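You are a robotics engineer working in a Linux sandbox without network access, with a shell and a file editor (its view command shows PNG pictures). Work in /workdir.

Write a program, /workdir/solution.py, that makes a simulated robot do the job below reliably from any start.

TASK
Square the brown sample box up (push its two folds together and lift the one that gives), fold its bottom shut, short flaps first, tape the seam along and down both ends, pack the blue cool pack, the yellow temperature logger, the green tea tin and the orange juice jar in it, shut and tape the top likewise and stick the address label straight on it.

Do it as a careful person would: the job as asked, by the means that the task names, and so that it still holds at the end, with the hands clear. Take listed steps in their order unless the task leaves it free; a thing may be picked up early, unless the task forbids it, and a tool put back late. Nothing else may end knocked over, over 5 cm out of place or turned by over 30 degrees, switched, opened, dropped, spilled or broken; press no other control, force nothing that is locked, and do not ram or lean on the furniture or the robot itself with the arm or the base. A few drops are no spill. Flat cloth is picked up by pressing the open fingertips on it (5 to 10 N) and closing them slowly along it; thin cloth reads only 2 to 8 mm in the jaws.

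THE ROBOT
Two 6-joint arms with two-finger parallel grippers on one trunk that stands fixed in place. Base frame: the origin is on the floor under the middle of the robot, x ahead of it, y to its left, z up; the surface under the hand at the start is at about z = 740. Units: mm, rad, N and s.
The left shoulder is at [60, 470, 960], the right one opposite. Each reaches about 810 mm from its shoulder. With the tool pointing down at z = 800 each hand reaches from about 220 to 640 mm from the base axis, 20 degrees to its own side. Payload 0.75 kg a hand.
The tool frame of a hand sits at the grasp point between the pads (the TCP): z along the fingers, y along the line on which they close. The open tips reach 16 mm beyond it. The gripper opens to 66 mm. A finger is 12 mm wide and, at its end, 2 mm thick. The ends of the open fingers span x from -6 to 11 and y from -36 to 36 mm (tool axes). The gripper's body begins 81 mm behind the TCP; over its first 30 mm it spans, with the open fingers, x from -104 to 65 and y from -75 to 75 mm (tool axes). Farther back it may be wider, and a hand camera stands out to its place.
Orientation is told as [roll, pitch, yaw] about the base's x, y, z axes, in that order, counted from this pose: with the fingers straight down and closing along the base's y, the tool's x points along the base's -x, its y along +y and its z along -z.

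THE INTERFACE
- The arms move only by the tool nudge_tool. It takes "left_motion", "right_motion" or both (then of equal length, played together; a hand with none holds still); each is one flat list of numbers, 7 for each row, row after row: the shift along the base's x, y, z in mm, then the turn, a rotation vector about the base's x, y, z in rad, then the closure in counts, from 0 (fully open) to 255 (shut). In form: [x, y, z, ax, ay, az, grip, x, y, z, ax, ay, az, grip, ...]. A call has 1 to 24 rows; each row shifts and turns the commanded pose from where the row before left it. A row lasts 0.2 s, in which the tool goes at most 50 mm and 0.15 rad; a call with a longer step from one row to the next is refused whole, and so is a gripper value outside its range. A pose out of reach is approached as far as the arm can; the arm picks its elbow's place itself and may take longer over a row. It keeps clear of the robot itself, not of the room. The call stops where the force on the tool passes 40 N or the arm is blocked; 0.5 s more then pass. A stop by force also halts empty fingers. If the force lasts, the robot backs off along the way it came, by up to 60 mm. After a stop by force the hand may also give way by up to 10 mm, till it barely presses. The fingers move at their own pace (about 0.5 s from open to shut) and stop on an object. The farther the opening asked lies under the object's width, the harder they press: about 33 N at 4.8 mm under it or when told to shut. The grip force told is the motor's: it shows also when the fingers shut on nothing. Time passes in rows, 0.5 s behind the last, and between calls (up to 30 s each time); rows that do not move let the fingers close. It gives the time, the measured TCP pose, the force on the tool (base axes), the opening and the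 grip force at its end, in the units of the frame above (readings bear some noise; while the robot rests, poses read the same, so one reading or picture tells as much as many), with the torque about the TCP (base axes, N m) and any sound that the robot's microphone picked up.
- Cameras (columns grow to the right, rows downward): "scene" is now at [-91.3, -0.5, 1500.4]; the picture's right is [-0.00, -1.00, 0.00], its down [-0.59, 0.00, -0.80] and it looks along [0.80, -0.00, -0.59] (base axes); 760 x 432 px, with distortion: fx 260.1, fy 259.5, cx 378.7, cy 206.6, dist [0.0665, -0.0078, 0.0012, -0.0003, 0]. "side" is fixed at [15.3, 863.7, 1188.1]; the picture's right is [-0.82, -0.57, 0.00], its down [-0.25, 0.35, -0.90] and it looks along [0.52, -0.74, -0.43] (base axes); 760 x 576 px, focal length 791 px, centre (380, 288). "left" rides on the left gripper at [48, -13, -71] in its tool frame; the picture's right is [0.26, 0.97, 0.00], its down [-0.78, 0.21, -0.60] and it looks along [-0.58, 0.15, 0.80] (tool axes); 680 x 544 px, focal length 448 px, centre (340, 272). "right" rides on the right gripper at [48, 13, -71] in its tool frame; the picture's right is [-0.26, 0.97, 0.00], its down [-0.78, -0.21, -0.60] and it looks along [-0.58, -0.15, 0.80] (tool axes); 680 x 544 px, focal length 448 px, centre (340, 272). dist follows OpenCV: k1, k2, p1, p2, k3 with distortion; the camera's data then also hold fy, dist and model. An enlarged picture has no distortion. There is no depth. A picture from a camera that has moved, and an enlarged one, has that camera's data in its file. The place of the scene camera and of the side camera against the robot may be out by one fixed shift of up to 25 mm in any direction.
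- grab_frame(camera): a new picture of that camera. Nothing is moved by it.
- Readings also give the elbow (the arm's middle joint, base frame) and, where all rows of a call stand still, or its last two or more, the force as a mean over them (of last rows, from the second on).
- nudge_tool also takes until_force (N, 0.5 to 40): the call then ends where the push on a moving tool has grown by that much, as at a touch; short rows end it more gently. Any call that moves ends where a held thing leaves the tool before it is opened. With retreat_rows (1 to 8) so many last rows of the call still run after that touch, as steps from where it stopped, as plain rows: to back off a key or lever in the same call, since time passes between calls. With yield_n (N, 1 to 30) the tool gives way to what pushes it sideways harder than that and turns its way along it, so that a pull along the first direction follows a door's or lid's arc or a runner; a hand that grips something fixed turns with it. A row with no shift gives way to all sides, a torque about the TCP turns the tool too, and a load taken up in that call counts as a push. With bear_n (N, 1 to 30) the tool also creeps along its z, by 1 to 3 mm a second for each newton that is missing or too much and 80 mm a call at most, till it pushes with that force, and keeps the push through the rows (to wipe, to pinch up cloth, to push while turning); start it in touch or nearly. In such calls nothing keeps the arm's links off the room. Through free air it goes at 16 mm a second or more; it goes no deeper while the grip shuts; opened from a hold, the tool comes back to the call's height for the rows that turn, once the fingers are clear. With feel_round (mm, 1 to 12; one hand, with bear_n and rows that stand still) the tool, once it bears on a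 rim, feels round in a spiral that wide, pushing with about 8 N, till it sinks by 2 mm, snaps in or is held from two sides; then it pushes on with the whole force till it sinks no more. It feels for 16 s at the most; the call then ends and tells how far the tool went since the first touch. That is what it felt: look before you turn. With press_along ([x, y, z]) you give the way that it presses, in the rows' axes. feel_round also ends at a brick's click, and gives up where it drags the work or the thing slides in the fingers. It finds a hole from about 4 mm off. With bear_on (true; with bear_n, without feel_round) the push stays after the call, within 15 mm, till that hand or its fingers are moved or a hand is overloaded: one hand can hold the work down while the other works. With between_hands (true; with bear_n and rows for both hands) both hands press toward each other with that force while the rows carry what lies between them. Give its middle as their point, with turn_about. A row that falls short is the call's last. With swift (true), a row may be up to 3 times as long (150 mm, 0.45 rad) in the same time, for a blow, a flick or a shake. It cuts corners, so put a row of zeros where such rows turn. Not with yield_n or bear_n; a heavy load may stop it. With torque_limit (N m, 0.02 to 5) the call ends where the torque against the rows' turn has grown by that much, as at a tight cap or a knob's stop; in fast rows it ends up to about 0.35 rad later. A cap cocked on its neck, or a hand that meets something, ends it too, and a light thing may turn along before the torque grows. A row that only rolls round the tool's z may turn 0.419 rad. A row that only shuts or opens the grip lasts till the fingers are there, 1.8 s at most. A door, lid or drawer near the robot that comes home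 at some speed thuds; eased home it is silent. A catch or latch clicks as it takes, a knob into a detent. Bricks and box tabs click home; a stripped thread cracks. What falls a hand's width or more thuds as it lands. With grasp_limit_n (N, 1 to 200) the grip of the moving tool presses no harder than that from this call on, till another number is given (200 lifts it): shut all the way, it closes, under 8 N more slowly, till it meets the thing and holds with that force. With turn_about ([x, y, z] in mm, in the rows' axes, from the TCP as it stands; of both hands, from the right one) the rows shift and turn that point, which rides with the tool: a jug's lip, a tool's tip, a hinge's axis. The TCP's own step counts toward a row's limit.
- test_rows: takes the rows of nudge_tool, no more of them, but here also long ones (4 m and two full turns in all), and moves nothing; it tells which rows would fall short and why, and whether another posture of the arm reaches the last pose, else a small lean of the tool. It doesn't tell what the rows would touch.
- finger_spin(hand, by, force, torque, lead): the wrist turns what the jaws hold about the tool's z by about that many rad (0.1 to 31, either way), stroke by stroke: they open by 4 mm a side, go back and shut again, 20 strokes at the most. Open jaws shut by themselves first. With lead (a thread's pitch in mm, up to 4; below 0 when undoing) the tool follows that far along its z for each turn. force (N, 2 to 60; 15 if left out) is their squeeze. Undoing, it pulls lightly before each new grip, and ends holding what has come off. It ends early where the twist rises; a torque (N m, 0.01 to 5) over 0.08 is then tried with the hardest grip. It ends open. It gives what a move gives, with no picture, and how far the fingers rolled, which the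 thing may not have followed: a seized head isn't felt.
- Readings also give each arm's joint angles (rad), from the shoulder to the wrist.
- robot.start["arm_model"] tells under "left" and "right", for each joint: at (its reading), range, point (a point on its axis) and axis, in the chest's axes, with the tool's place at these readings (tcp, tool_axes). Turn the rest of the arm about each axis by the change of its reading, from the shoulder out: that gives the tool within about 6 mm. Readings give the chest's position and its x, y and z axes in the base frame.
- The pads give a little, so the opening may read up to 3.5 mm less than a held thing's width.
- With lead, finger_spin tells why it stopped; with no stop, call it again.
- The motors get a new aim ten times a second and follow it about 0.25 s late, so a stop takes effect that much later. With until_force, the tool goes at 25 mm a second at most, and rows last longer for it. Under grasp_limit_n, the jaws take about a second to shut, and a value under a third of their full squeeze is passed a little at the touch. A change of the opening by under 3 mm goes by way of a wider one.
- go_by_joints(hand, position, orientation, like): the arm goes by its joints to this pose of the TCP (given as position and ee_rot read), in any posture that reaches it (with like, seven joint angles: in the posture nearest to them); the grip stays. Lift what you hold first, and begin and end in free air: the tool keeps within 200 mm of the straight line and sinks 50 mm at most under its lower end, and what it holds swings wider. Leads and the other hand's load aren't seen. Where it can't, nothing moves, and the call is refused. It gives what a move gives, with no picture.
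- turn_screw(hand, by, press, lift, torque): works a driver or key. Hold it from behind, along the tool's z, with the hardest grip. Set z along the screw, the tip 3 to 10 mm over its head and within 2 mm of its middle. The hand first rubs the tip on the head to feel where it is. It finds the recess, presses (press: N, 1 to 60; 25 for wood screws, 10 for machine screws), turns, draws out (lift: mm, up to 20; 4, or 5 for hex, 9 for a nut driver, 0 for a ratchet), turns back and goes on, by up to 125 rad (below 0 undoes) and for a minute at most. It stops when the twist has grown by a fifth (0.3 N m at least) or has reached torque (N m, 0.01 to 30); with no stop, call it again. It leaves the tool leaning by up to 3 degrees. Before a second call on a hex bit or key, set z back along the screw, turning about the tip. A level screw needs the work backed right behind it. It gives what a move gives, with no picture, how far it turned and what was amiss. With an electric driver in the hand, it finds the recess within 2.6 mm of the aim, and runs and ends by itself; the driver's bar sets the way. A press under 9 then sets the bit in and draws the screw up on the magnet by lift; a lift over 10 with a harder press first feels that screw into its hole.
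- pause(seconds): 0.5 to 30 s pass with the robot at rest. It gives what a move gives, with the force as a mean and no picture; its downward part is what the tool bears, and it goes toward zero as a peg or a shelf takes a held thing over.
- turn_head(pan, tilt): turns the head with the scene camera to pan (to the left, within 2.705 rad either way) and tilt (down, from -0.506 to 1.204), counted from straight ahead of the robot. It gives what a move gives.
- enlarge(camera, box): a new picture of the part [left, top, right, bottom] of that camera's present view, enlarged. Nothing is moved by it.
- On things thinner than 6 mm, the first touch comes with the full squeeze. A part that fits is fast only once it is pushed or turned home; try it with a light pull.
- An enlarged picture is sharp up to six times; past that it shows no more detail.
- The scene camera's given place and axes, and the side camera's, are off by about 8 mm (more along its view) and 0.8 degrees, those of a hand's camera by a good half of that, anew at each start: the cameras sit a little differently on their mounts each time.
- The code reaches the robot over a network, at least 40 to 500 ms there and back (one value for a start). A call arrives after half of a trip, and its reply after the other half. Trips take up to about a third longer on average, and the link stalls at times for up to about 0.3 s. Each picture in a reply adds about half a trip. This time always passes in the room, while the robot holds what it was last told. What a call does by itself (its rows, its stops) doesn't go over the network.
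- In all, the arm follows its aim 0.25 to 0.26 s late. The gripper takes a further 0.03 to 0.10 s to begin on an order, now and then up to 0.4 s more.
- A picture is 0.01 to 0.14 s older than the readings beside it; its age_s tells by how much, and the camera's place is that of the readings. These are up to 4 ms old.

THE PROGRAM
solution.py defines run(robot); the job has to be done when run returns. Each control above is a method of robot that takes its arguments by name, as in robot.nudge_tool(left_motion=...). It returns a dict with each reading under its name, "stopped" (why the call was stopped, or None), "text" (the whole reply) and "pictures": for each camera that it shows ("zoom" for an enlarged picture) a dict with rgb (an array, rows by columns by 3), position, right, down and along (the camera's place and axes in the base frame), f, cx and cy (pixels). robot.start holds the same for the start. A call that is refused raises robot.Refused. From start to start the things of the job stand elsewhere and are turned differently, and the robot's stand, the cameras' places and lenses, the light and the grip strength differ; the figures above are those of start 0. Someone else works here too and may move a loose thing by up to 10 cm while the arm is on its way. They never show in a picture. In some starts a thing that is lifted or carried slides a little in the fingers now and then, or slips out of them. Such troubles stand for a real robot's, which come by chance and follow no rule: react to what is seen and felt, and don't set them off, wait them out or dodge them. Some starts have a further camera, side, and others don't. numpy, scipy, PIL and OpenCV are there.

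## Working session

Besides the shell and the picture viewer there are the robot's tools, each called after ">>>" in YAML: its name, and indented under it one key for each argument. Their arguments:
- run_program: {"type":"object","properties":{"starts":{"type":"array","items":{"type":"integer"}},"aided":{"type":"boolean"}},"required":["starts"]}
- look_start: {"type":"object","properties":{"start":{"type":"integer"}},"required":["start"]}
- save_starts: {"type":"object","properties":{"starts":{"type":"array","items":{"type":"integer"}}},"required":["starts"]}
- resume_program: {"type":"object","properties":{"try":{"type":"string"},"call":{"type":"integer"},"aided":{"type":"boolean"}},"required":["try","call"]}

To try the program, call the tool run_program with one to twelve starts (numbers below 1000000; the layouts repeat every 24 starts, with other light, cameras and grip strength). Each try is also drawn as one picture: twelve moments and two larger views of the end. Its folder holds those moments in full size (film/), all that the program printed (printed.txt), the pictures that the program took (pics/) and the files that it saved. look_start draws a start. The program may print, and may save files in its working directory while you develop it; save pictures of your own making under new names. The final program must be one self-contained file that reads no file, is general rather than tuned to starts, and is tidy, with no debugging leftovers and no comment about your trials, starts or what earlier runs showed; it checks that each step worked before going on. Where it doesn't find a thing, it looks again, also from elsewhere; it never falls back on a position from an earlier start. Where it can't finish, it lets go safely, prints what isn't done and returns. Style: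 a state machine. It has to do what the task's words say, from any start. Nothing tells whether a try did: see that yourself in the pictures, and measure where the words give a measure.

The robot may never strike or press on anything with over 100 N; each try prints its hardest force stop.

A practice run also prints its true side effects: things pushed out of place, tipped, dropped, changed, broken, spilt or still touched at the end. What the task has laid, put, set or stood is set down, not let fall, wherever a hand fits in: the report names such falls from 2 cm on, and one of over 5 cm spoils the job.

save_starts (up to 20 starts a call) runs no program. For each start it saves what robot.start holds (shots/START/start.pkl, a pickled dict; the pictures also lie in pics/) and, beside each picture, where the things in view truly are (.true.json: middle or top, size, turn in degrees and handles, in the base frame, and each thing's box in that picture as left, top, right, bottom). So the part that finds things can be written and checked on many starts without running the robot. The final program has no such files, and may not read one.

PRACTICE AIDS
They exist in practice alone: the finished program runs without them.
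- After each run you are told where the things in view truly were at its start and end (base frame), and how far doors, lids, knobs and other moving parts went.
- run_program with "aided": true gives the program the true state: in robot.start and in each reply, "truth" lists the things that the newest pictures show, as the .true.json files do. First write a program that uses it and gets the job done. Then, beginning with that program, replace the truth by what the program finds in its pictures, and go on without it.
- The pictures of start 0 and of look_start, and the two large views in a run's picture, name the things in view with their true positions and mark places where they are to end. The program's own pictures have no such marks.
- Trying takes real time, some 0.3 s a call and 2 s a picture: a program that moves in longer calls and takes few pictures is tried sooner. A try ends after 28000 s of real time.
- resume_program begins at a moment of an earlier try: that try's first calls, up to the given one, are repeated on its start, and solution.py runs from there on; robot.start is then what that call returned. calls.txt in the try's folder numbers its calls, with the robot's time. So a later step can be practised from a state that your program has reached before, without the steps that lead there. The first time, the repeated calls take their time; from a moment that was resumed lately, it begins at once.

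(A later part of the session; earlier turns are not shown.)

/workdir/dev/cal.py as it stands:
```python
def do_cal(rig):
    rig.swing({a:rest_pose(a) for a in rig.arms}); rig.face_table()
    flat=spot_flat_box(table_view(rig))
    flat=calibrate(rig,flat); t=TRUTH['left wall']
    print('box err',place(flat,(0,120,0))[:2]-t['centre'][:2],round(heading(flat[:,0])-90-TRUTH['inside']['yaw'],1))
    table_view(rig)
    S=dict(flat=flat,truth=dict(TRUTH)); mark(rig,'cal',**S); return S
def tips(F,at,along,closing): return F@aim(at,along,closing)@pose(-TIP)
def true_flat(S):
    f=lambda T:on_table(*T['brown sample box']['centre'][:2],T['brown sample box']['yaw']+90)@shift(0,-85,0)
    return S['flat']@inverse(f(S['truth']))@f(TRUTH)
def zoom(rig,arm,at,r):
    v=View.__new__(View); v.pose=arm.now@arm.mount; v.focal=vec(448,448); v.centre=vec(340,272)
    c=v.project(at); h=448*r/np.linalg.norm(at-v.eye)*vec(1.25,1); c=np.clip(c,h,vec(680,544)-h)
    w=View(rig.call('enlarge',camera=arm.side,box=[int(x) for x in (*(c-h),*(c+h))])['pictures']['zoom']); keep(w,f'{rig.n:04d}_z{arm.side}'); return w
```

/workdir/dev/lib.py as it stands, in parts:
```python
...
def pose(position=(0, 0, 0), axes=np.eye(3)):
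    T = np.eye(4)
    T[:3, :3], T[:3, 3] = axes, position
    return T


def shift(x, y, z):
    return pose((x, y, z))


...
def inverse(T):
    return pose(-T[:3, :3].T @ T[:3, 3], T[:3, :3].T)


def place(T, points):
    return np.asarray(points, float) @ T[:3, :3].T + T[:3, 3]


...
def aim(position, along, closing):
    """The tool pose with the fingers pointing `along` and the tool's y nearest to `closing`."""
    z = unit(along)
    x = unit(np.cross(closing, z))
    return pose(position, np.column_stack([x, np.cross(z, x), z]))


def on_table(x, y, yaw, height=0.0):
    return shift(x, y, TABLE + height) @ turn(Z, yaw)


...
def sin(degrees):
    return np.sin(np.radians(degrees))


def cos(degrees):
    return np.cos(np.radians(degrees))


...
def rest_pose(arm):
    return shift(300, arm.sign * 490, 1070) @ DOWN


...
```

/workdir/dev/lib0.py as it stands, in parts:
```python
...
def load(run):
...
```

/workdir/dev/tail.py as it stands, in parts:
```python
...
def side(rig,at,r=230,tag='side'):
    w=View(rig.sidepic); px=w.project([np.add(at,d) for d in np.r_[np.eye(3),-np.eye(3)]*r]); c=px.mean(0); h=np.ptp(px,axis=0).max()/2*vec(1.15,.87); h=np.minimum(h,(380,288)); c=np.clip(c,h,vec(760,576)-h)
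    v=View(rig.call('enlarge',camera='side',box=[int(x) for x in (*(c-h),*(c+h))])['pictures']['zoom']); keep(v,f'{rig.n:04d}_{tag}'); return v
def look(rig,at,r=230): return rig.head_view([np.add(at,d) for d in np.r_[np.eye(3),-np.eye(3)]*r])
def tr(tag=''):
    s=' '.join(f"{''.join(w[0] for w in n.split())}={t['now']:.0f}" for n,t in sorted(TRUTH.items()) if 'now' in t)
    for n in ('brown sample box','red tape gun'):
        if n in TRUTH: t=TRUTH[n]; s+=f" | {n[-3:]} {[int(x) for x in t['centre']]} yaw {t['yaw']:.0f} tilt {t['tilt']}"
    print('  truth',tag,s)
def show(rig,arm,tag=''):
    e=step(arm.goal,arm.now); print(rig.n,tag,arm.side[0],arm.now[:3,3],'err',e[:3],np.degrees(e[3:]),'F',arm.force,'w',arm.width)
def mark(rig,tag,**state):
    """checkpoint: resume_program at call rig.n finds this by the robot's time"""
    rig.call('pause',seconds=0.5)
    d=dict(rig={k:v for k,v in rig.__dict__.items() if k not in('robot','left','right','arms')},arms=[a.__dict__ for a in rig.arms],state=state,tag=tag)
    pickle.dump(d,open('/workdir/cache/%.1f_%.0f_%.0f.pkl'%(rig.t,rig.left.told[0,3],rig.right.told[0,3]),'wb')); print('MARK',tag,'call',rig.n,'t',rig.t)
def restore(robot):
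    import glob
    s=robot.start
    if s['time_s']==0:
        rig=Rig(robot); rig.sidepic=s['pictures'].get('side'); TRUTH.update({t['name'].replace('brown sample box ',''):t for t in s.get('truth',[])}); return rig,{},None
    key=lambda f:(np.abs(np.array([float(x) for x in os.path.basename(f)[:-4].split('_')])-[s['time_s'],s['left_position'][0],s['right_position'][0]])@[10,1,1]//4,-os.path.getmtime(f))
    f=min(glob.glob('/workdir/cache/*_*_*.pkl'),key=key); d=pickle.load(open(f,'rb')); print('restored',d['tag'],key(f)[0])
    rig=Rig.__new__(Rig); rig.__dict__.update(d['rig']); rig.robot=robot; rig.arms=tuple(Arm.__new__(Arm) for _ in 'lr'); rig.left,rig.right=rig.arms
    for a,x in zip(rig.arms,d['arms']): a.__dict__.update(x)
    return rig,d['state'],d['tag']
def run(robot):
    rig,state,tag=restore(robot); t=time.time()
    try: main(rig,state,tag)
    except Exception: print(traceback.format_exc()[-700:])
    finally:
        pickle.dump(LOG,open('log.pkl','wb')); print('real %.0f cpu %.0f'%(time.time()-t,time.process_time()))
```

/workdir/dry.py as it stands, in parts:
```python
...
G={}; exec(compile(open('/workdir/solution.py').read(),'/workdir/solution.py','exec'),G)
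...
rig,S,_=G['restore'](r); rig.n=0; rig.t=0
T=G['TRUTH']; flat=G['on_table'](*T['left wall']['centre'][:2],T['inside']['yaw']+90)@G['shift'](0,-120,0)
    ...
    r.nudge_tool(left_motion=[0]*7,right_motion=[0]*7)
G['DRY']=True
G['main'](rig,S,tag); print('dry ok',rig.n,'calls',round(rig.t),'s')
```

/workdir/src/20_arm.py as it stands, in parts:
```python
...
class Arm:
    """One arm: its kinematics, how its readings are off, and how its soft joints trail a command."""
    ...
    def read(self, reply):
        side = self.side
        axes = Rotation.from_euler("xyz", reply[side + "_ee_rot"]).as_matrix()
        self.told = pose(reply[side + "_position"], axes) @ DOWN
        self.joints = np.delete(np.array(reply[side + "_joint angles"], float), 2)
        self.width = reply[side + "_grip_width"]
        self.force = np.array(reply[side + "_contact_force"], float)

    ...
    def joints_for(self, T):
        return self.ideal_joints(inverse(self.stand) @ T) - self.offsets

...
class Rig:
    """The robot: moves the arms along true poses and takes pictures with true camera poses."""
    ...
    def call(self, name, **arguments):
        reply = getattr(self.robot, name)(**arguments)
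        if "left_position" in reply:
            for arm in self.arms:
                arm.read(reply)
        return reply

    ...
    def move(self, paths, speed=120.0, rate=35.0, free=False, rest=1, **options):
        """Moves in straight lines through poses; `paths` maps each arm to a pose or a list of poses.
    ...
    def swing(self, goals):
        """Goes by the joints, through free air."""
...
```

>>> resume_program:
  try: "009_start3"
  call: 46
  aided: true

```text
start 3: the program ran to its end; ended at 80 s after 0 calls; force stops 0; side effects: none; picture: runs/012_start3/film.png
truly, at the start (base frame, mm): brown sample box middle [415.0, 170.0, 742.0], turned -90.0 degrees; blue cool pack middle [585.0, 454.0, 752.0], turned 176.0 degrees; brown sample box inside top [370.0, 170.0, 828.0], turned -90.0 degrees; yellow temperature logger middle [416.0, 466.0, 750.0], turned -163.0 degrees; green tea tin middle [301.0, 328.0, 760.0], turned 100.0 degrees; orange juice jar middle [407.0, 358.0, 770.0], turned 14.0 degrees; address label middle [410.0, -390.0, 815.0], turned -90.0 degrees; brown sample box back bottom flap middle [321.0, 0.0, 752.0], turned to 0.0 degrees (shut 90.0, open 0.0); brown sample box back wall middle [415.0, 0.0, 752.0], turned to 178.0 degrees (shut 90.0, open 0.0); brown sample box back top flap middle [509.0, 0.0, 752.0], turned to 0.0 degrees (shut 90.0, open 0.0); brown sample box front bottom flap middle [321.0, 170.0, 742.0], turned to 0.0 degrees (shut 90.0, open 0.0); brown sample box left bottom flap middle [325.0, 205.0, 749.0], turned to 0.0 degrees (shut 90.0, open 0.0); brown sample box left wall middle [415.0, 205.0, 749.0], turned to 2.0 degrees (shut 90.0, open 0.0); red tape gun middle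 [424.0, -233.0, 769.0], turned 5.0 degrees; brown sample box front top flap middle [509.0, 170.0, 742.0], turned to 0.0 degrees (shut 90.0, open 0.0); brown sample box left top flap middle [505.0, 205.0, 749.0], turned to 0.0 degrees (shut 90.0, open 0.0)
truly, at the end (base frame, mm): brown sample box middle [415.0, 170.0, 742.0], turned -90.0 degrees; blue cool pack middle [585.0, 454.0, 752.0], turned 176.0 degrees; brown sample box inside top [370.0, 170.0, 828.0], turned -90.0 degrees; yellow temperature logger middle [416.0, 466.0, 750.0], turned -163.0 degrees; green tea tin middle [301.0, 328.0, 760.0], turned 100.0 degrees; orange juice jar middle [407.0, 358.0, 770.0], turned 14.0 degrees; address label middle [410.0, -390.0, 815.0], turned -90.0 degrees; label feeder middle [436.0, -390.0, 777.0], turned -90.0 degrees; red tape gun middle [424.0, -233.0, 769.0], turned 5.0 degrees; brown sample box left bottom flap middle [325.0, 205.0, 749.0], turned to 0.0 degrees (shut 90.0, open 0.0); brown sample box left wall middle [415.0, 205.0, 749.0], turned to 2.0 degrees (shut 90.0, open 0.0)
truly, parts that move: brown sample box back bottom flap turns from 90 (shut) to 0 (open) degrees: 0 at the start, 0 to 0 on the way, 0 at the end; brown sample box back wall turns from 90 (shut) to 0 (open) degrees: 178 at the start, 178 to 178 on the way, 178 at the end; brown sample box back top flap turns from 90 (shut) to 0 (open) degrees: 0 at the start, 0 to 0 on the way, 0 at the end; brown sample box front bottom flap turns from 90 (shut) to 0 (open) degrees: 0 at the start, 0 to 0 on the way, 0 at the end; brown sample box left bottom flap turns from 90 (shut) to 0 (open) degrees: 0 at the start, 0 to 0 on the way, 0 at the end; brown sample box left wall turns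 from 90 (shut) to 0 (open) degrees: 2 at the start, 2 to 2 on the way, 2 at the end; brown sample box front top flap turns from 90 (shut) to 0 (open) degrees: 0 at the start, 0 to 0 on the way, 0 at the end; brown sample box left top flap turns from 90 (shut) to 0 (open) degrees: 0 at the start, 0 to 0 on the way, 0 at the end
restored cal 0.0
 main(rig,state,tag)
         ~~~~^^^^^^^^^^^^^^^
  File "solution.py", line 731, in main
    rig.swing({L:lp(213,100,88),R:rp(-213,100,80)})
    ~~~~~~~~~^^^^^^^^^^^^^^^^^^^^^^^^^^^^^^^^^^^^^^
  File "solution.py", line 323, in swing
    self.play(tracks, True)
    ~~~~~~~~~^^^^^^^^^^^^^^
  File "solution.py", line 276, in play
    for number in arm.row_to(track[min(i, len(track) - 1)])]
                  ~~~~~~~~~~^^^^^^^^^^^^^^^^^^^^^^^^^^^^^^^
  File "solution.py", line 240, in row_to
    self.pushing = self.pushing + (self.push - self.pushing) / max(1.0, np.linalg.norm(self.push - self.pushing) / 4)
                   ^^^^^^^^^^^^
AttributeError: 'Arm' object has no attribute 'pushing'

real 0 cpu 0
```

```bash
cd /workdir; python3 - <<'E'
p='dev/tail.py'; s=open(p).read()
s=s.replace("rig=Rig.__new__(Rig); rig.__dict__.update(d['rig']); rig.robot=robot; rig.arms=tuple(Arm.__new__(Arm) for _ in 'lr'); rig.left,rig.right=rig.arms",
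"rig=Rig(type('R',(),dict(start=pickle.load(open('/workdir/shots/3/start.pkl','rb'))))); rig.__dict__.update(d['rig']); rig.robot=robot")
s=s.replace("except Exception: print(traceback.format_exc()[-700:])","except Exception as e: print('EXC',repr(e),[(f.name,f.lineno) for f in traceback.extract_tb(e.__traceback__)[1:]])")
open(p,'w').write(s)
E
./b dev/cal.py dev/e7.py
```

```text
(no output)
```

>>> resume_program:
  try: "009_start3"
  call: 46
  aided: true

```text
start 3: the program ran to its end; ended at 129 s after 25 calls; force stops 0; side effects: parcel left is still touched; picture: runs/013_start3/film.png
truly, at the start (base frame, mm): brown sample box middle [415.0, 170.0, 742.0], turned -90.0 degrees; blue cool pack middle [585.0, 454.0, 752.0], turned 176.0 degrees; brown sample box inside top [370.0, 170.0, 828.0], turned -90.0 degrees; yellow temperature logger middle [416.0, 466.0, 750.0], turned -163.0 degrees; green tea tin middle [301.0, 328.0, 760.0], turned 100.0 degrees; orange juice jar middle [407.0, 358.0, 770.0], turned 14.0 degrees; address label middle [410.0, -390.0, 815.0], turned -90.0 degrees; brown sample box back bottom flap middle [321.0, 0.0, 752.0], turned to 0.0 degrees (shut 90.0, open 0.0); brown sample box back wall middle [415.0, 0.0, 752.0], turned to 178.0 degrees (shut 90.0, open 0.0); brown sample box back top flap middle [509.0, 0.0, 752.0], turned to 0.0 degrees (shut 90.0, open 0.0); brown sample box front bottom flap middle [321.0, 170.0, 742.0], turned to 0.0 degrees (shut 90.0, open 0.0); brown sample box left bottom flap middle [325.0, 205.0, 749.0], turned to 0.0 degrees (shut 90.0, open 0.0); brown sample box left wall middle [415.0, 205.0, 749.0], turned to 2.0 degrees (shut 90.0, open 0.0); red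 tape gun middle [424.0, -233.0, 769.0], turned 5.0 degrees; brown sample box front top flap middle [509.0, 170.0, 742.0], turned to 0.0 degrees (shut 90.0, open 0.0); brown sample box left top flap middle [505.0, 205.0, 749.0], turned to 0.0 degrees (shut 90.0, open 0.0)
truly, at the end (base frame, mm): brown sample box middle [415.0, 42.0, 745.0], turned -90.0 degrees; blue cool pack middle [585.0, 454.0, 752.0], turned 176.0 degrees; brown sample box inside top [370.0, 40.0, 831.0], turned -90.0 degrees; yellow temperature logger middle [416.0, 466.0, 750.0], turned -163.0 degrees; green tea tin middle [301.0, 328.0, 760.0], turned 100.0 degrees; orange juice jar middle [407.0, 358.0, 770.0], turned 14.0 degrees; address label middle [410.0, -390.0, 815.0], turned -90.0 degrees; brown sample box left wall middle [414.0, 92.0, 797.0], turned to 33.8 degrees (shut 90.0, open 0.0); brown sample box left top flap middle [504.0, 92.0, 797.0], turned to 0.0 degrees (shut 90.0, open 0.0); brown sample box left bottom flap middle [324.0, 91.0, 797.0], turned to 0.0 degrees (shut 90.0, open 0.0); brown sample box back wall middle [416.0, -101.0, 840.0], turned to 146.2 degrees (shut 90.0, open 0.0); brown sample box front top flap middle [508.0, 43.0, 745.0], turned to 0.4 degrees (shut 90.0, open 0.0); brown sample box back top flap middle [509.0, -100.0, 840.0], turned to 0.0 degrees (shut 90.0, open 0.0); brown sample box front bottom flap middle [321.0, 42.0, 745.0], turned to 0.3 degrees (shut 90.0, open 0.0); brown sample box back bottom flap middle [322.0, -102.0, 840.0], turned to 0.0 degrees (shut 90.0, open 0.0); brown sample box right top flap middle [506.0, -150.0, 788.0], turned to -0.0 degrees (shut 90.0, open 0.0)
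truly, parts that move: brown sample box back bottom flap turns from 90 (shut) to 0 (open) degrees: 0 at the start, 0 to 0 on the way, 0 at the end; brown sample box back wall turns from 90 (shut) to 0 (open) degrees: 178 at the start, 82.8 to 178 on the way, 146.2 at the end; brown sample box back top flap turns from 90 (shut) to 0 (open) degrees: 0 at the start, 0 to 0 on the way, 0 at the end; brown sample box front bottom flap turns from 90 (shut) to 0 (open) degrees: 0 at the start, 0 to 0.3 on the way, 0.3 at the end; brown sample box left bottom flap turns from 90 (shut) to 0 (open) degrees: 0 at the start, 0 to 0 on the way, 0 at the end; brown sample box left wall turns from 90 (shut) to 0 (open) degrees: 2 at the start, 2 to 97.2 on the way, 33.8 at the end; brown sample box front top flap turns from 90 (shut) to 0 (open) degrees: 0 at the start, 0 to 0.4 on the way, 0.4 at the end; brown sample box left top flap turns from 90 (shut) to 0 (open) degrees: 0 at the start, 0 to 0 on the way, 0 at the end
restored cal 0.0
2 lw 3.2 tilt 0 [  5.4 205.8   4. ] [-6.4 23.4  0.4] [   6.3 -203.2   12.5] [ -6.6 -26.9   0.4]
6 lw 6.1 tilt 0 [  6.2 205.9   4. ] [-5.4 23.5  1.6] [   8.7 -202.3   20.3] [  4.2 -16.6  -3.6]
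15 lw 16.5 tilt 0 [  7.  201.8   4.8] [-4.9 16.4  1.1] [   8.3 -201.3   50.8] [  3.  -10.2  -2.3]
55 lw 56.2 tilt 1 [  5.3 136.9   6.2] [ 1.5  4.4 -0.8] [   5.4 -200.6  143.2] [6.3 0.3 3.2]
90 lw 90.5 tilt 2 [ 6.3 80.9  8.9] [1.8 5.2 3.7] [   5.7 -163.5  173.9] [-3.2 -3.5 11.8]
97 lw 97.0 tilt 2 [ 5.8 80.2  9.4] [-3.7  6.   6.3] [   5.2 -145.6  173.3] [-2.8 -4.7 10.4]
MARK sq call 67 t 113.3
free lw 33.8 tilt 1 [ 5.4 79.1  9.7] [-2.2  3.3  4.9] [   3.6 -238.9  190.7] [ 6.8  3.5 -1.3]
10s lw 33.8 tilt 1 [ 5.7 78.6  9.7] [-2.1  6.2  6.9] [   2.6 -240.1  191.3] [ 4.   1.7 -2. ]
real 50 cpu 1
```

```bash
cd /workdir
cat > dev/e8.py <<'E'
def main(rig,S,tag):
    F=S['flat']@shift(2,-130,0); L,R=rig.arms; y=F[:3,1]
    def rep(t): look(rig,place(F,(-40,85,80)),200); tr(t)
    L.push=0*y; R.push=-2*Z
    rig.move({L:[shift(0,25,10)@L.goal,shift(0,35,120)@L.goal],R:shift(0,-18,0)@R.goal},speed=60); rep('left off'); side(rig,place(F,(0,85,80)))
    L.opening=0
    def P(ph,r=62,off=6):
        az=np.interp(ph,[0,90,130],[0,25,48])
        return tips(F,(-46.7-r*cos(ph)-off*sin(ph),205-r*sin(ph)+off*cos(ph),95),(sin(az)*cos(25),-cos(az)*cos(25),-sin(25)),X)
    rig.move({L:shift(0,10,30)@P(-10)})
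    def go(a,b): rig.move({L:[P(t) for t in np.linspace(a,b,int(abs(b-a)/8)+2)]},speed=70)
    for top in (30,60,90,90,125):
        go(-10,top); rep(top); go(top,-10); rep('off')
    rig.call('pause',seconds=20); rep('20s')
    go(-10,125); rig.call('pause',seconds=15); side(rig,place(F,(0,85,80))); go(125,-10); rep('held15')
E
./b dev/cal.py dev/e8.py && ./dry.py 3 sq | tail -1
```

```text
Traceback (most recent call last):
  File "/workdir/./dry.py", line 42, in <module>
    G['main'](rig,S,tag); print('dry ok',rig.n,'calls',round(rig.t),'s')
    ~~~~~~~~~^^^^^^^^^^^
  File "/workdir/solution.py", line 736, in main
    go(-10,top); rep(top); go(top,-10); rep('off')
    ~~^^^^^^^^^
  File "/workdir/solution.py", line 734, in go
    def go(a,b): rig.move({L:[P(t) for t in np.linspace(a,b,int(abs(b-a)/8)+2)]},speed=70)
                 ~~~~~~~~^^^^^^^^^^^^^^^^^^^^^^^^^^^^^^^^^^^^^^^^^^^^^^^^^^^^^^^^^^^^^^^^^
  File "/workdir/solution.py", line 306, in move
    raise Trouble("the %s arm does not reach" % arm.side)
Trouble: the left arm does not reach
```

>>> resume_program:
  try: "013_start3"
  call: 67
  aided: true

```text
start 3: the program ran to its end; ended at 125 s after 8 calls; force stops 0; side effects: parcel right is still touched; parcel back is still touched; picture: runs/014_start3/film.png
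truly, at the start (base frame, mm): brown sample box middle [415.0, 170.0, 742.0], turned -90.0 degrees; blue cool pack middle [585.0, 454.0, 752.0], turned 176.0 degrees; brown sample box inside top [370.0, 170.0, 828.0], turned -90.0 degrees; yellow temperature logger middle [416.0, 466.0, 750.0], turned -163.0 degrees; green tea tin middle [301.0, 328.0, 760.0], turned 100.0 degrees; orange juice jar middle [407.0, 358.0, 770.0], turned 14.0 degrees; address label middle [410.0, -390.0, 815.0], turned -90.0 degrees; brown sample box back bottom flap middle [321.0, 0.0, 752.0], turned to 0.0 degrees (shut 90.0, open 0.0); brown sample box back wall middle [415.0, 0.0, 752.0], turned to 178.0 degrees (shut 90.0, open 0.0); brown sample box back top flap middle [509.0, 0.0, 752.0], turned to 0.0 degrees (shut 90.0, open 0.0); brown sample box front bottom flap middle [321.0, 170.0, 742.0], turned to 0.0 degrees (shut 90.0, open 0.0); brown sample box left bottom flap middle [325.0, 205.0, 749.0], turned to 0.0 degrees (shut 90.0, open 0.0); brown sample box left wall middle [415.0, 205.0, 749.0], turned to 2.0 degrees (shut 90.0, open 0.0); red tape gun middle [424.0, -233.0, 769.0], turned 5.0 degrees; brown sample box front top flap middle [509.0, 170.0, 742.0], turned to 0.0 degrees (shut 90.0, open 0.0); brown sample box left top flap middle [505.0, 205.0, 749.0], turned to 0.0 degrees (shut 90.0, open 0.0)
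truly, at the end (base frame, mm): brown sample box middle [416.0, 43.0, 742.0], turned -88.0 degrees; blue cool pack middle [585.0, 454.0, 752.0], turned 176.0 degrees; brown sample box inside top [371.0, 42.0, 828.0], turned -88.0 degrees; yellow temperature logger middle [416.0, 466.0, 750.0], turned -163.0 degrees; green tea tin middle [301.0, 328.0, 760.0], turned 100.0 degrees; orange juice jar middle [407.0, 358.0, 770.0], turned 14.0 degrees; address label middle [410.0, -390.0, 815.0], turned -90.0 degrees; brown sample box left bottom flap middle [324.0, 150.0, 828.0], turned to 11.2 degrees (shut 90.0, open 0.0); brown sample box left wall middle [413.0, 161.0, 829.0], turned to 87.3 degrees (shut 90.0, open 0.0); brown sample box back wall middle [416.0, 35.0, 915.0], turned to 92.7 degrees (shut 90.0, open 0.0); brown sample box right wall middle [420.0, -83.0, 828.0], turned to 87.3 degrees (shut 90.0, open 0.0); brown sample box right top flap middle [510.0, -80.0, 828.0], turned to -0.0 degrees (shut 90.0, open 0.0); brown sample box back top flap middle [510.0, 38.0, 915.0], turned to 0.0 degrees (shut 90.0, open 0.0); brown sample box right bottom flap middle [330.0, -85.0, 828.0], turned to 0.0 degrees (shut 90.0, open 0.0); brown sample box back bottom flap middle [322.0, 33.0, 915.0], turned to 0.0 degrees (shut 90.0, open 0.0); brown sample box front bottom flap middle [322.0, 41.0, 742.0], turned to 0.3 degrees (shut 90.0, open 0.0)
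truly, parts that move: brown sample box back bottom flap turns from 90 (shut) to 0 (open) degrees: 0 at the start, 0 to 0 on the way, 0 at the end; brown sample box back wall turns from 90 (shut) to 0 (open) degrees: 178 at the start, 82.8 to 178 on the way, 92.7 at the end; brown sample box back top flap turns from 90 (shut) to 0 (open) degrees: 0 at the start, 0 to 0 on the way, 0 at the end; brown sample box front bottom flap turns from 90 (shut) to 0 (open) degrees: 0 at the start, 0 to 0.3 on the way, 0.3 at the end; brown sample box left bottom flap turns from 90 (shut) to 0 (open) degrees: 0 at the start, 0 to 28.6 on the way, 11.2 at the end; brown sample box left wall turns from 90 (shut) to 0 (open) degrees: 2 at the start, 2 to 97.2 on the way, 87.3 at the end; brown sample box front top flap turns from 90 (shut) to 0 (open) degrees: 0 at the start, 0 to 0.1 on the way, 0 at the end; brown sample box left top flap turns from 90 (shut) to 0 (open) degrees: 0 at the start, 0 to 0 on the way, 0 at the end
restored sq 0.0
  truth left off bbf=0 btf=0 bw=92 lbf=0 ltf=0 lw=88 rbf=0 rtf=-0 rw=88 | box [417, 44, 742] yaw -89 tilt 0
  truth 30 bbf=0 btf=0 bw=93 fbf=0 lbf=29 lw=87 rbf=0 rtf=-0 rw=87 | box [416, 43, 742] yaw -88 tilt 0
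  truth off bbf=0 btf=0 bw=93 fbf=0 lbf=11 lw=87 rbf=0 rtf=-0 rw=87 | box [416, 43, 742] yaw -88 tilt 0
EXC Trouble('the left arm does not reach') [('main', 736), ('go', 734), ('move', 306)]
real 12 cpu 1
```

```bash
cd /workdir; python3 - <<'E'
p='dry.py'; s=open(p).read()
s=s.replace("G['DRY']=True\n","""G['DRY']=True
_room=G['Arm'].room; BAD=[]
def room(a,T):
    r=_room(a,T)
    if r<0: BAD.append((a.side,T[:3,3],T[:3,2],a.joints_for(T)))
    return r
G['Arm'].room=room
import traceback
def hook(t,e,tb): print('DRY FAIL',repr(e),[(f.name,f.lineno) for f in traceback.extract_tb(tb)[1:]],BAD[-1:] if 'reach' in str(e) else '')
sys.excepthook=hook
""")
open(p,'w').write(s)
E
./dry.py 3 sq | tail -1;  sed -i 's/-sin(25)),X)/-sin(25)),X+Z)/' dev/e8.py; ./b dev/cal.py dev/e8.py && ./dry.py 3 sq | tail -1;  sed -i 's/-sin(25)),X+Z)/-sin(25)),X-.5*Z)/' dev/e8.py; ./b dev/cal.py dev/e8.py && ./dry.py 3 sq | tail -1
```

```text
DRY FAIL Trouble('the left arm does not reach') [('main', 736), ('go', 734), ('move', 306)] [('left', array([326.6, 125.1, 845.4]), array([ 0.3, -0.9, -0.4]), array([ 0.7,  0.4,  2.4,  2.4,  0.9, -3.1]))]
DRY FAIL Trouble('the left arm does not reach') [('main', 733), ('move', 306)] [('left', array([336.4, 207.6, 875.2]), array([ 0. , -0.9, -0.5]), array([ 0.3,  0.3,  2.3,  1.6,  1. , -3.2]))]
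dry ok 98 calls 38 s
```

>>> resume_program:
  try: "013_start3"
  call: 67
  aided: true

```text
start 3: the program ran to its end; ended at 146 s after 21 calls; force stops 0; side effects: parcel left bottom is still touched; picture: runs/015_start3/film.png
truly, at the start (base frame, mm): brown sample box middle [415.0, 170.0, 742.0], turned -90.0 degrees; blue cool pack middle [585.0, 454.0, 752.0], turned 176.0 degrees; brown sample box inside top [370.0, 170.0, 828.0], turned -90.0 degrees; yellow temperature logger middle [416.0, 466.0, 750.0], turned -163.0 degrees; green tea tin middle [301.0, 328.0, 760.0], turned 100.0 degrees; orange juice jar middle [407.0, 358.0, 770.0], turned 14.0 degrees; address label middle [410.0, -390.0, 815.0], turned -90.0 degrees; brown sample box back bottom flap middle [321.0, 0.0, 752.0], turned to 0.0 degrees (shut 90.0, open 0.0); brown sample box back wall middle [415.0, 0.0, 752.0], turned to 178.0 degrees (shut 90.0, open 0.0); brown sample box back top flap middle [509.0, 0.0, 752.0], turned to 0.0 degrees (shut 90.0, open 0.0); brown sample box front bottom flap middle [321.0, 170.0, 742.0], turned to 0.0 degrees (shut 90.0, open 0.0); brown sample box left bottom flap middle [325.0, 205.0, 749.0], turned to 0.0 degrees (shut 90.0, open 0.0); brown sample box left wall middle [415.0, 205.0, 749.0], turned to 2.0 degrees (shut 90.0, open 0.0); red tape gun middle [424.0, -233.0, 769.0], turned 5.0 degrees; brown sample box front top flap middle [509.0, 170.0, 742.0], turned to 0.0 degrees (shut 90.0, open 0.0); brown sample box left top flap middle [505.0, 205.0, 749.0], turned to 0.0 degrees (shut 90.0, open 0.0)
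truly, at the end (base frame, mm): brown sample box middle [476.0, 45.0, 742.0], turned -111.0 degrees; blue cool pack middle [585.0, 454.0, 752.0], turned 176.0 degrees; yellow temperature logger middle [416.0, 466.0, 750.0], turned -163.0 degrees; green tea tin middle [301.0, 328.0, 760.0], turned 100.0 degrees; orange juice jar middle [407.0, 358.0, 770.0], turned 14.0 degrees; address label middle [410.0, -390.0, 815.0], turned -90.0 degrees; brown sample box left bottom flap middle [436.0, 150.0, 828.0], turned to 46.5 degrees (shut 90.0, open 0.0); brown sample box back bottom flap middle [386.0, 66.0, 917.0], turned to 0.2 degrees (shut 90.0, open 0.0); brown sample box front bottom flap middle [389.0, 79.0, 742.0], turned to -1.5 degrees (shut 90.0, open 0.0); brown sample box right wall middle [431.0, -75.0, 829.0], turned to 85.6 degrees (shut 90.0, open 0.0); brown sample box back wall middle [473.0, 32.0, 916.0], turned to 94.4 degrees (shut 90.0, open 0.0); brown sample box left wall middle [519.0, 152.0, 829.0], turned to 85.6 degrees (shut 90.0, open 0.0); brown sample box right bottom flap middle [347.0, -43.0, 830.0], turned to 0.0 degrees (shut 90.0, open 0.0); brown sample box right top flap middle [515.0, -108.0, 828.0], turned to -0.0 degrees (shut 90.0, open 0.0); brown sample box back top flap middle [561.0, -2.0, 914.0], turned to 0.0 degrees (shut 90.0, open 0.0); brown sample box left top flap middle [603.0, 120.0, 828.0], turned to 0.0 degrees (shut 90.0, open 0.0)
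truly, parts that move: brown sample box back bottom flap turns from 90 (shut) to 0 (open) degrees: 0 at the start, 0 to 0.2 on the way, 0.2 at the end; brown sample box back wall turns from 90 (shut) to 0 (open) degrees: 178 at the start, 82.8 to 178 on the way, 94.4 at the end; brown sample box back top flap turns from 90 (shut) to 0 (open) degrees: 0 at the start, 0 to 0 on the way, 0 at the end; brown sample box front bottom flap turns from 90 (shut) to 0 (open) degrees: 0 at the start, -1.5 to 0.3 on the way, -1.5 at the end; brown sample box left bottom flap turns from 90 (shut) to 0 (open) degrees: 0 at the start, 0 to 70.7 on the way, 46.5 at the end; brown sample box left wall turns from 90 (shut) to 0 (open) degrees: 2 at the start, 2 to 97.2 on the way, 85.6 at the end; brown sample box front top flap turns from 90 (shut) to 0 (open) degrees: 0 at the start, 0 to 0.1 on the way, 0 at the end; brown sample box left top flap turns from 90 (shut) to 0 (open) degrees: 0 at the start, 0 to 0 on the way, 0 at the end
restored sq 0.0
  truth left off bbf=0 btf=0 bw=92 ftf=0 lbf=0 ltf=0 lw=88 rbf=0 rtf=-0 rw=88 | box [417, 44, 742] yaw -89 tilt 0
  truth 30 bbf=0 btf=0 bw=93 fbf=0 lbf=29 ltf=0 lw=87 rbf=0 rtf=-0 rw=87 | box [416, 43, 742] yaw -88 tilt 0
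  truth off bbf=0 btf=0 bw=93 fbf=0 lbf=12 ltf=0 lw=87 rbf=0 rtf=-0 rw=87 | box [417, 43, 742] yaw -89 tilt 0
  truth 60 bbf=0 btf=0 bw=93 fbf=-0 lbf=56 ltf=0 lw=87 rbf=0 rtf=-0 rw=87 | box [420, 41, 742] yaw -90 tilt 0
  truth off bbf=0 btf=0 bw=93 fbf=0 lbf=27 ltf=0 lw=87 rbf=0 rtf=-0 rw=87 | box [421, 41, 742] yaw -90 tilt 0
  truth 90 bbf=0 btf=0 bw=92 fbf=-0 lbf=71 ltf=0 lw=88 rbf=0 rtf=-0 rw=88 | box [436, 40, 742] yaw -96 tilt 0
  truth off bbf=0 btf=0 bw=92 fbf=0 lbf=35 ltf=0 lw=88 rbf=0 rtf=-0 rw=88 | box [436, 40, 742] yaw -96 tilt 0
  truth 90 bbf=0 btf=0 bw=93 fbf=-0 lbf=64 ltf=0 lw=87 rbf=0 rtf=-0 rw=87 | box [445, 41, 742] yaw -99 tilt 0
  truth off bbf=0 btf=0 bw=93 fbf=0 lbf=35 lw=87 rbf=0 rtf=-0 rw=87 | box [446, 41, 742] yaw -99 tilt 0 | gun [424, -233, 769] yaw 5 tilt 0
  ! 88 ['left hand out of reach, approached as far as the arm can: row 11 (row 11: joint 4 at its end (1 is at the shoulder); short by 6.0 mm and 0.087 rad)']
EXC Trouble('the arm was stopped: out of reach') [('main', 736), ('go', 734), ('move', 308), ('play', 282)]
real 39 cpu 1
```

```bash
cd /workdir; ./lv '*side'
```

```text
(no output)
```

View /workdir/v/m.png

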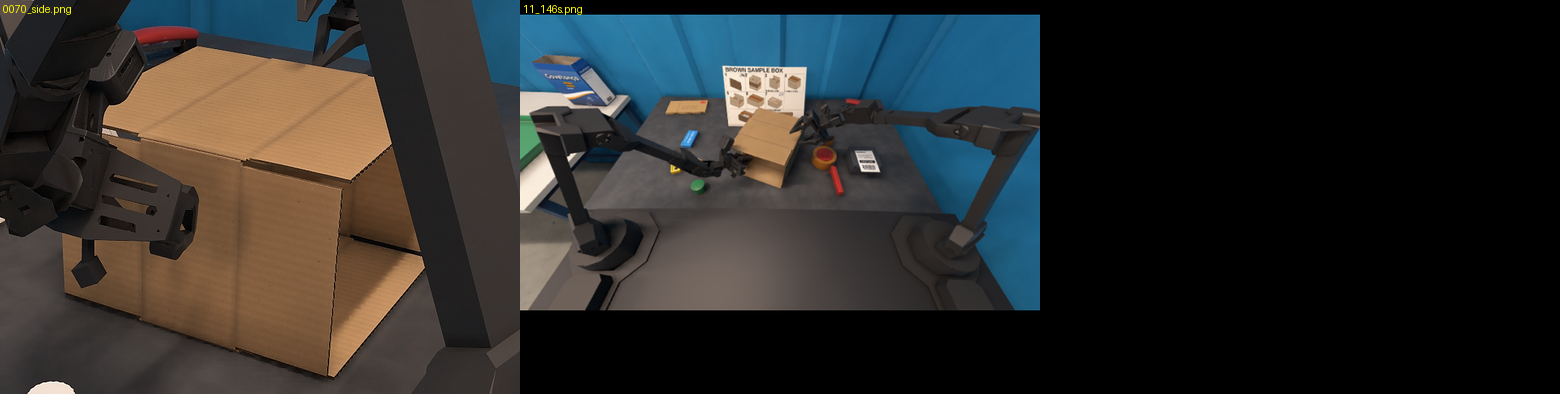

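```bash
cd /workdir; cat >> dev/cal.py <<'E'
def gauge(S):
    T=S['truth']; return S['flat']@inverse(on_table(*T['left wall']['centre'][:2],T['inside']['yaw']+90)@shift(0,-120,0))
E
cat > dev/e9.py <<'E'
def main(rig,S,tag):
    L,R=rig.arms; y=S['flat'][:3,1]
    def rep(t): look(rig,S['flat'][:3,3]+80*Z,260); tr(t)
    rig.move({a:pose(-40*y)@a.goal for a in rig.arms},speed=50)
    F=S['flat']@shift(0,-170,0)
    def V(th,off=0):
        h=th/2; d=33/np.tan(np.radians(h))-3.7/sin(h)-off
        return tips(F,(0,-35-170*cos(th)+d*cos(h),3.7+170*sin(th)-d*sin(h)),(0,cos(h),-sin(h)),Y)
    L.push=0*y; R.push=-3*Z
    rig.move({L:[shift(0,25,10)@L.goal,shift(0,35,150)@L.goal],R:V(90)},speed=60); rig.swing({L:rest_pose(L)}); rep('left off')
    def go(a,b,off=0): rig.move({R:[V(t,off) for t in np.linspace(a,b,int(abs(b-a)/5)+2)]},speed=70)
    for top in (130,155,176):
        R.push=-3*Z; go(th if top>130 else 90,top); rep(top); show(rig,R); R.push=0*Z; go(top,top/2-10,15); rep('off'); th=TRUTH['left wall']['now'] if not DRY else 80
    rig.move({R:shift(0,-30,100)@R.goal}); rep('free'); side(rig,S['flat'][:3,3]+80*Z); S['lying']=dict(TRUTH); mark(rig,'over',**S)
E
./b dev/cal.py dev/e9.py && ./dry.py 3 sq | tail -1
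```

```text
DRY FAIL Trouble('the right arm does not reach') [('main', 738), ('go', 736), ('move', 306)] [('right', array([415.7,  52.7, 774.1]), array([-0.,  0., -1.]), array([ 1. ,  1.4,  0.2, -0. ,  1.6,  0.9]))]
```

```bash
cd /workdir; python3 - <<'E'
p='dev/e9.py'; s=open(p).read()
a=s.index('        h=th/2'); b=s.index('    L.push=0*y')
s=s[:a]+'''        if th>110: return F@aim((0,-35-130*cos(th)-(3.7+off)*sin(th),3.7+130*sin(th)-(3.7+off)*cos(th)),(0,cos(55),-sin(55)),Y)@shift(-4,33,-16)
'''+s[a:]
open(p,'w').write(s)
E
./b dev/cal.py dev/e9.py && ./dry.py 3 sq | tail -1
```

```text
dry ok 86 calls 42 s
```

>>> resume_program:
  try: "013_start3"
  call: 67
  aided: true

```text
start 3: the program ran to its end; ended at 115 s after 1 calls; force stops 1, the hardest at 40 N; side effects: parcel right is still touched; parcel back is still touched; parcel left is still touched; picture: runs/016_start3/film.png
truly, at the start (base frame, mm): brown sample box middle [415.0, 170.0, 742.0], turned -90.0 degrees; blue cool pack middle [585.0, 454.0, 752.0], turned 176.0 degrees; brown sample box inside top [370.0, 170.0, 828.0], turned -90.0 degrees; yellow temperature logger middle [416.0, 466.0, 750.0], turned -163.0 degrees; green tea tin middle [301.0, 328.0, 760.0], turned 100.0 degrees; orange juice jar middle [407.0, 358.0, 770.0], turned 14.0 degrees; address label middle [410.0, -390.0, 815.0], turned -90.0 degrees; brown sample box back bottom flap middle [321.0, 0.0, 752.0], turned to 0.0 degrees (shut 90.0, open 0.0); brown sample box back wall middle [415.0, 0.0, 752.0], turned to 178.0 degrees (shut 90.0, open 0.0); brown sample box back top flap middle [509.0, 0.0, 752.0], turned to 0.0 degrees (shut 90.0, open 0.0); brown sample box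 front bottom flap middle [321.0, 170.0, 742.0], turned to 0.0 degrees (shut 90.0, open 0.0); brown sample box left bottom flap middle [325.0, 205.0, 749.0], turned to 0.0 degrees (shut 90.0, open 0.0); brown sample box left wall middle [415.0, 205.0, 749.0], turned to 2.0 degrees (shut 90.0, open 0.0); red tape gun middle [424.0, -233.0, 769.0], turned 5.0 degrees; brown sample box front top flap middle [509.0, 170.0, 742.0], turned to 0.0 degrees (shut 90.0, open 0.0); brown sample box left top flap middle [505.0, 205.0, 749.0], turned to 0.0 degrees (shut 90.0, open 0.0)
truly, at the end (base frame, mm): brown sample box middle [417.0, 37.0, 747.0], turned -91.0 degrees; blue cool pack middle [585.0, 454.0, 752.0], turned 176.0 degrees; yellow temperature logger middle [416.0, 466.0, 750.0], turned -163.0 degrees; green tea tin middle [301.0, 328.0, 760.0], turned 100.0 degrees; orange juice jar middle [407.0, 358.0, 770.0], turned 14.0 degrees; address label middle [410.0, -390.0, 815.0], turned -90.0 degrees; brown sample box left wall middle [419.0, 165.0, 836.0], turned to 95.5 degrees (shut 90.0, open 0.0); brown sample box left top flap middle [509.0, 164.0, 835.0], turned to 0.0 degrees (shut 90.0, open 0.0); brown sample box back wall middle [419.0, 49.0, 920.0], turned to 84.5 degrees (shut 90.0, open 0.0); brown sample box right wall middle [416.0, -79.0, 831.0], turned to 95.5 degrees (shut 90.0, open 0.0); brown sample box left bottom flap middle [330.0, 166.0, 837.0], turned to 0.0 degrees (shut 90.0, open 0.0); brown sample box back top flap middle [513.0, 48.0, 919.0], turned to 0.0 degrees (shut 90.0, open 0.0); brown sample box right top flap middle [506.0, -80.0, 830.0], turned to -0.0 degrees (shut 90.0, open 0.0); brown sample box back bottom flap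 middle [325.0, 50.0, 921.0], turned to 0.0 degrees (shut 90.0, open 0.0); brown sample box right bottom flap middle [327.0, -78.0, 832.0], turned to 0.0 degrees (shut 90.0, open 0.0); brown sample box front top flap middle [511.0, 36.0, 746.0], turned to 0.1 degrees (shut 90.0, open 0.0)
truly, parts that move: brown sample box back bottom flap turns from 90 (shut) to 0 (open) degrees: 0 at the start, 0 to 0 on the way, 0 at the end; brown sample box back wall turns from 90 (shut) to 0 (open) degrees: 178 at the start, 82.8 to 178 on the way, 84.5 at the end; brown sample box back top flap turns from 90 (shut) to 0 (open) degrees: 0 at the start, 0 to 0 on the way, 0 at the end; brown sample box front bottom flap turns from 90 (shut) to 0 (open) degrees: 0 at the start, 0 to 0 on the way, 0 at the end; brown sample box left bottom flap turns from 90 (shut) to 0 (open) degrees: 0 at the start, 0 to 0 on the way, 0 at the end; brown sample box left wall turns from 90 (shut) to 0 (open) degrees: 2 at the start, 2 to 97.2 on the way, 95.5 at the end; brown sample box front top flap turns from 90 (shut) to 0 (open) degrees: 0 at the start, 0 to 0.1 on the way, 0.1 at the end; brown sample box left top flap turns from 90 (shut) to 0 (open) degrees: 0 at the start, 0 to 0 on the way, 0 at the end
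restored sq 0.0
  ! 68 ['stops so far: 1, the hardest at 40 N', 'stopped in row 3 (left hand): the force on the tool passed its limit at 40 N (the readings are from after the stop); the commanded pose is now the measured one']
EXC Trouble('the arm was stopped: stopped in row 3 (left hand): the force on the tool passed its limit at 40 N (the readings are from after the stop); the commanded pose is now the measured one') [('main', 729), ('move', 308), ('play', 282)]
real 1 cpu 1
```

```bash
cd /workdir; python3 - <<'E'
p='dev/e9.py'; s=open(p).read()
s=s.replace("    rig.move({a:pose(-40*y)@a.goal for a in rig.arms},speed=50)","    rig.move({L:shift(0,0,20)@L.goal,R:pose(-18*y)@R.goal},speed=50)\n    rig.move({a:pose(-40*y)@a.goal for a in rig.arms},speed=50)")
open(p,'w').write(s)
E
./b dev/cal.py dev/e9.py
```

```text
(no output)
```

>>> resume_program:
  try: "013_start3"
  call: 67
  aided: true

```text
start 3: the program ran to its end; ended at 133 s after 8 calls; force stops 1, the hardest at 40 N; side effects: parcel right is still touched; picture: runs/017_start3/film.png
truly, at the start (base frame, mm): brown sample box middle [415.0, 170.0, 742.0], turned -90.0 degrees; blue cool pack middle [585.0, 454.0, 752.0], turned 176.0 degrees; brown sample box inside top [370.0, 170.0, 828.0], turned -90.0 degrees; yellow temperature logger middle [416.0, 466.0, 750.0], turned -163.0 degrees; green tea tin middle [301.0, 328.0, 760.0], turned 100.0 degrees; orange juice jar middle [407.0, 358.0, 770.0], turned 14.0 degrees; address label middle [410.0, -390.0, 815.0], turned -90.0 degrees; brown sample box back bottom flap middle [321.0, 0.0, 752.0], turned to 0.0 degrees (shut 90.0, open 0.0); brown sample box back wall middle [415.0, 0.0, 752.0], turned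 to 178.0 degrees (shut 90.0, open 0.0); brown sample box back top flap middle [509.0, 0.0, 752.0], turned to 0.0 degrees (shut 90.0, open 0.0); brown sample box front bottom flap middle [321.0, 170.0, 742.0], turned to 0.0 degrees (shut 90.0, open 0.0); brown sample box left bottom flap middle [325.0, 205.0, 749.0], turned to 0.0 degrees (shut 90.0, open 0.0); brown sample box left wall middle [415.0, 205.0, 749.0], turned to 2.0 degrees (shut 90.0, open 0.0); red tape gun middle [424.0, -233.0, 769.0], turned 5.0 degrees; brown sample box front top flap middle [509.0, 170.0, 742.0], turned to 0.0 degrees (shut 90.0, open 0.0); brown sample box left top flap middle [505.0, 205.0, 749.0], turned to 0.0 degrees (shut 90.0, open 0.0)
truly, at the end (base frame, mm): brown sample box middle [416.0, -45.0, 742.0], turned -90.0 degrees; blue cool pack middle [585.0, 454.0, 752.0], turned 176.0 degrees; brown sample box inside top [371.0, -45.0, 828.0], turned -90.0 degrees; yellow temperature logger middle [416.0, 466.0, 750.0], turned -163.0 degrees; green tea tin middle [301.0, 328.0, 760.0], turned 100.0 degrees; orange juice jar middle [407.0, 358.0, 770.0], turned 14.0 degrees; address label middle [410.0, -390.0, 815.0], turned -90.0 degrees; brown sample box right wall middle [416.0, -168.0, 829.0], turned to 89.6 degrees (shut 90.0, open 0.0); brown sample box back wall middle [416.0, -46.0, 915.0], turned to 90.4 degrees (shut 90.0, open 0.0); brown sample box right top flap middle [506.0, -168.0, 828.0], turned to -0.0 degrees (shut 90.0, open 0.0); brown sample box back top flap middle [509.0, -46.0, 915.0], turned to 0.1 degrees (shut 90.0, open 0.0); brown sample box right bottom flap middle [326.0, -168.0, 828.0], turned to 0.0 degrees (shut 90.0, open 0.0);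 brown sample box back bottom flap middle [322.0, -46.0, 915.0], turned to 0.1 degrees (shut 90.0, open 0.0); red tape gun middle [423.0, -236.0, 769.0], turned 4.0 degrees; brown sample box front top flap middle [509.0, -45.0, 742.0], turned to 0.2 degrees (shut 90.0, open 0.0); brown sample box front bottom flap middle [322.0, -45.0, 742.0], turned to 0.3 degrees (shut 90.0, open 0.0)
truly, parts that move: brown sample box back bottom flap turns from 90 (shut) to 0 (open) degrees: 0 at the start, 0 to 0.1 on the way, 0.1 at the end; brown sample box back wall turns from 90 (shut) to 0 (open) degrees: 178 at the start, 45 to 178 on the way, 90.4 at the end; brown sample box back top flap turns from 90 (shut) to 0 (open) degrees: 0 at the start, 0 to 0.1 on the way, 0.1 at the end; brown sample box front bottom flap turns from 90 (shut) to 0 (open) degrees: 0 at the start, 0 to 0.3 on the way, 0.3 at the end; brown sample box left bottom flap turns from 90 (shut) to 0 (open) degrees: 0 at the start, 0 to 0 on the way, 0 at the end; brown sample box left wall turns from 90 (shut) to 0 (open) degrees: 2 at the start, 2 to 135 on the way, 135 at the end; brown sample box front top flap turns from 90 (shut) to 0 (open) degrees: 0 at the start, 0 to 0.2 on the way, 0.2 at the end; brown sample box left top flap turns from 90 (shut) to 0 (open) degrees: 0 at the start, 0 to 0 on the way, 0 at the end
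restored sq 0.0
  truth left off bbf=0 btf=0 bw=89 fbf=0 ftf=0 lw=91 rbf=0 rtf=-0 rw=91 | box [417, 7, 742] yaw -89 tilt 0 | gun [424, -233, 769] yaw 5 tilt 0
  truth 130 bbf=0 btf=0 bw=45 fbf=0 ftf=0 lw=135 rbf=0 rtf=-0 rw=135 | box [417, -39, 742] yaw -90 tilt 0
74  r [421.9 -16.5 897.2] err [ 6.   1.2 19.5] [ 1.1 -0.7 -0.8] F [-5.9 -8.5 16.6] w 65.2
  ! 75 ['stops so far: 1, the hardest at 40 N', 'stopped in row 18 (right hand): the force on the tool passed its limit at 40 N (the readings are from after the stop); the commanded pose is now the measured one']
EXC Trouble('the arm was stopped: stopped in row 18 (right hand): the force on the tool passed its limit at 40 N (the readings are from after the stop); the commanded pose is now the measured one') [('main', 740), ('go', 738), ('move', 308), ('play', 282)]
real 21 cpu 1
```

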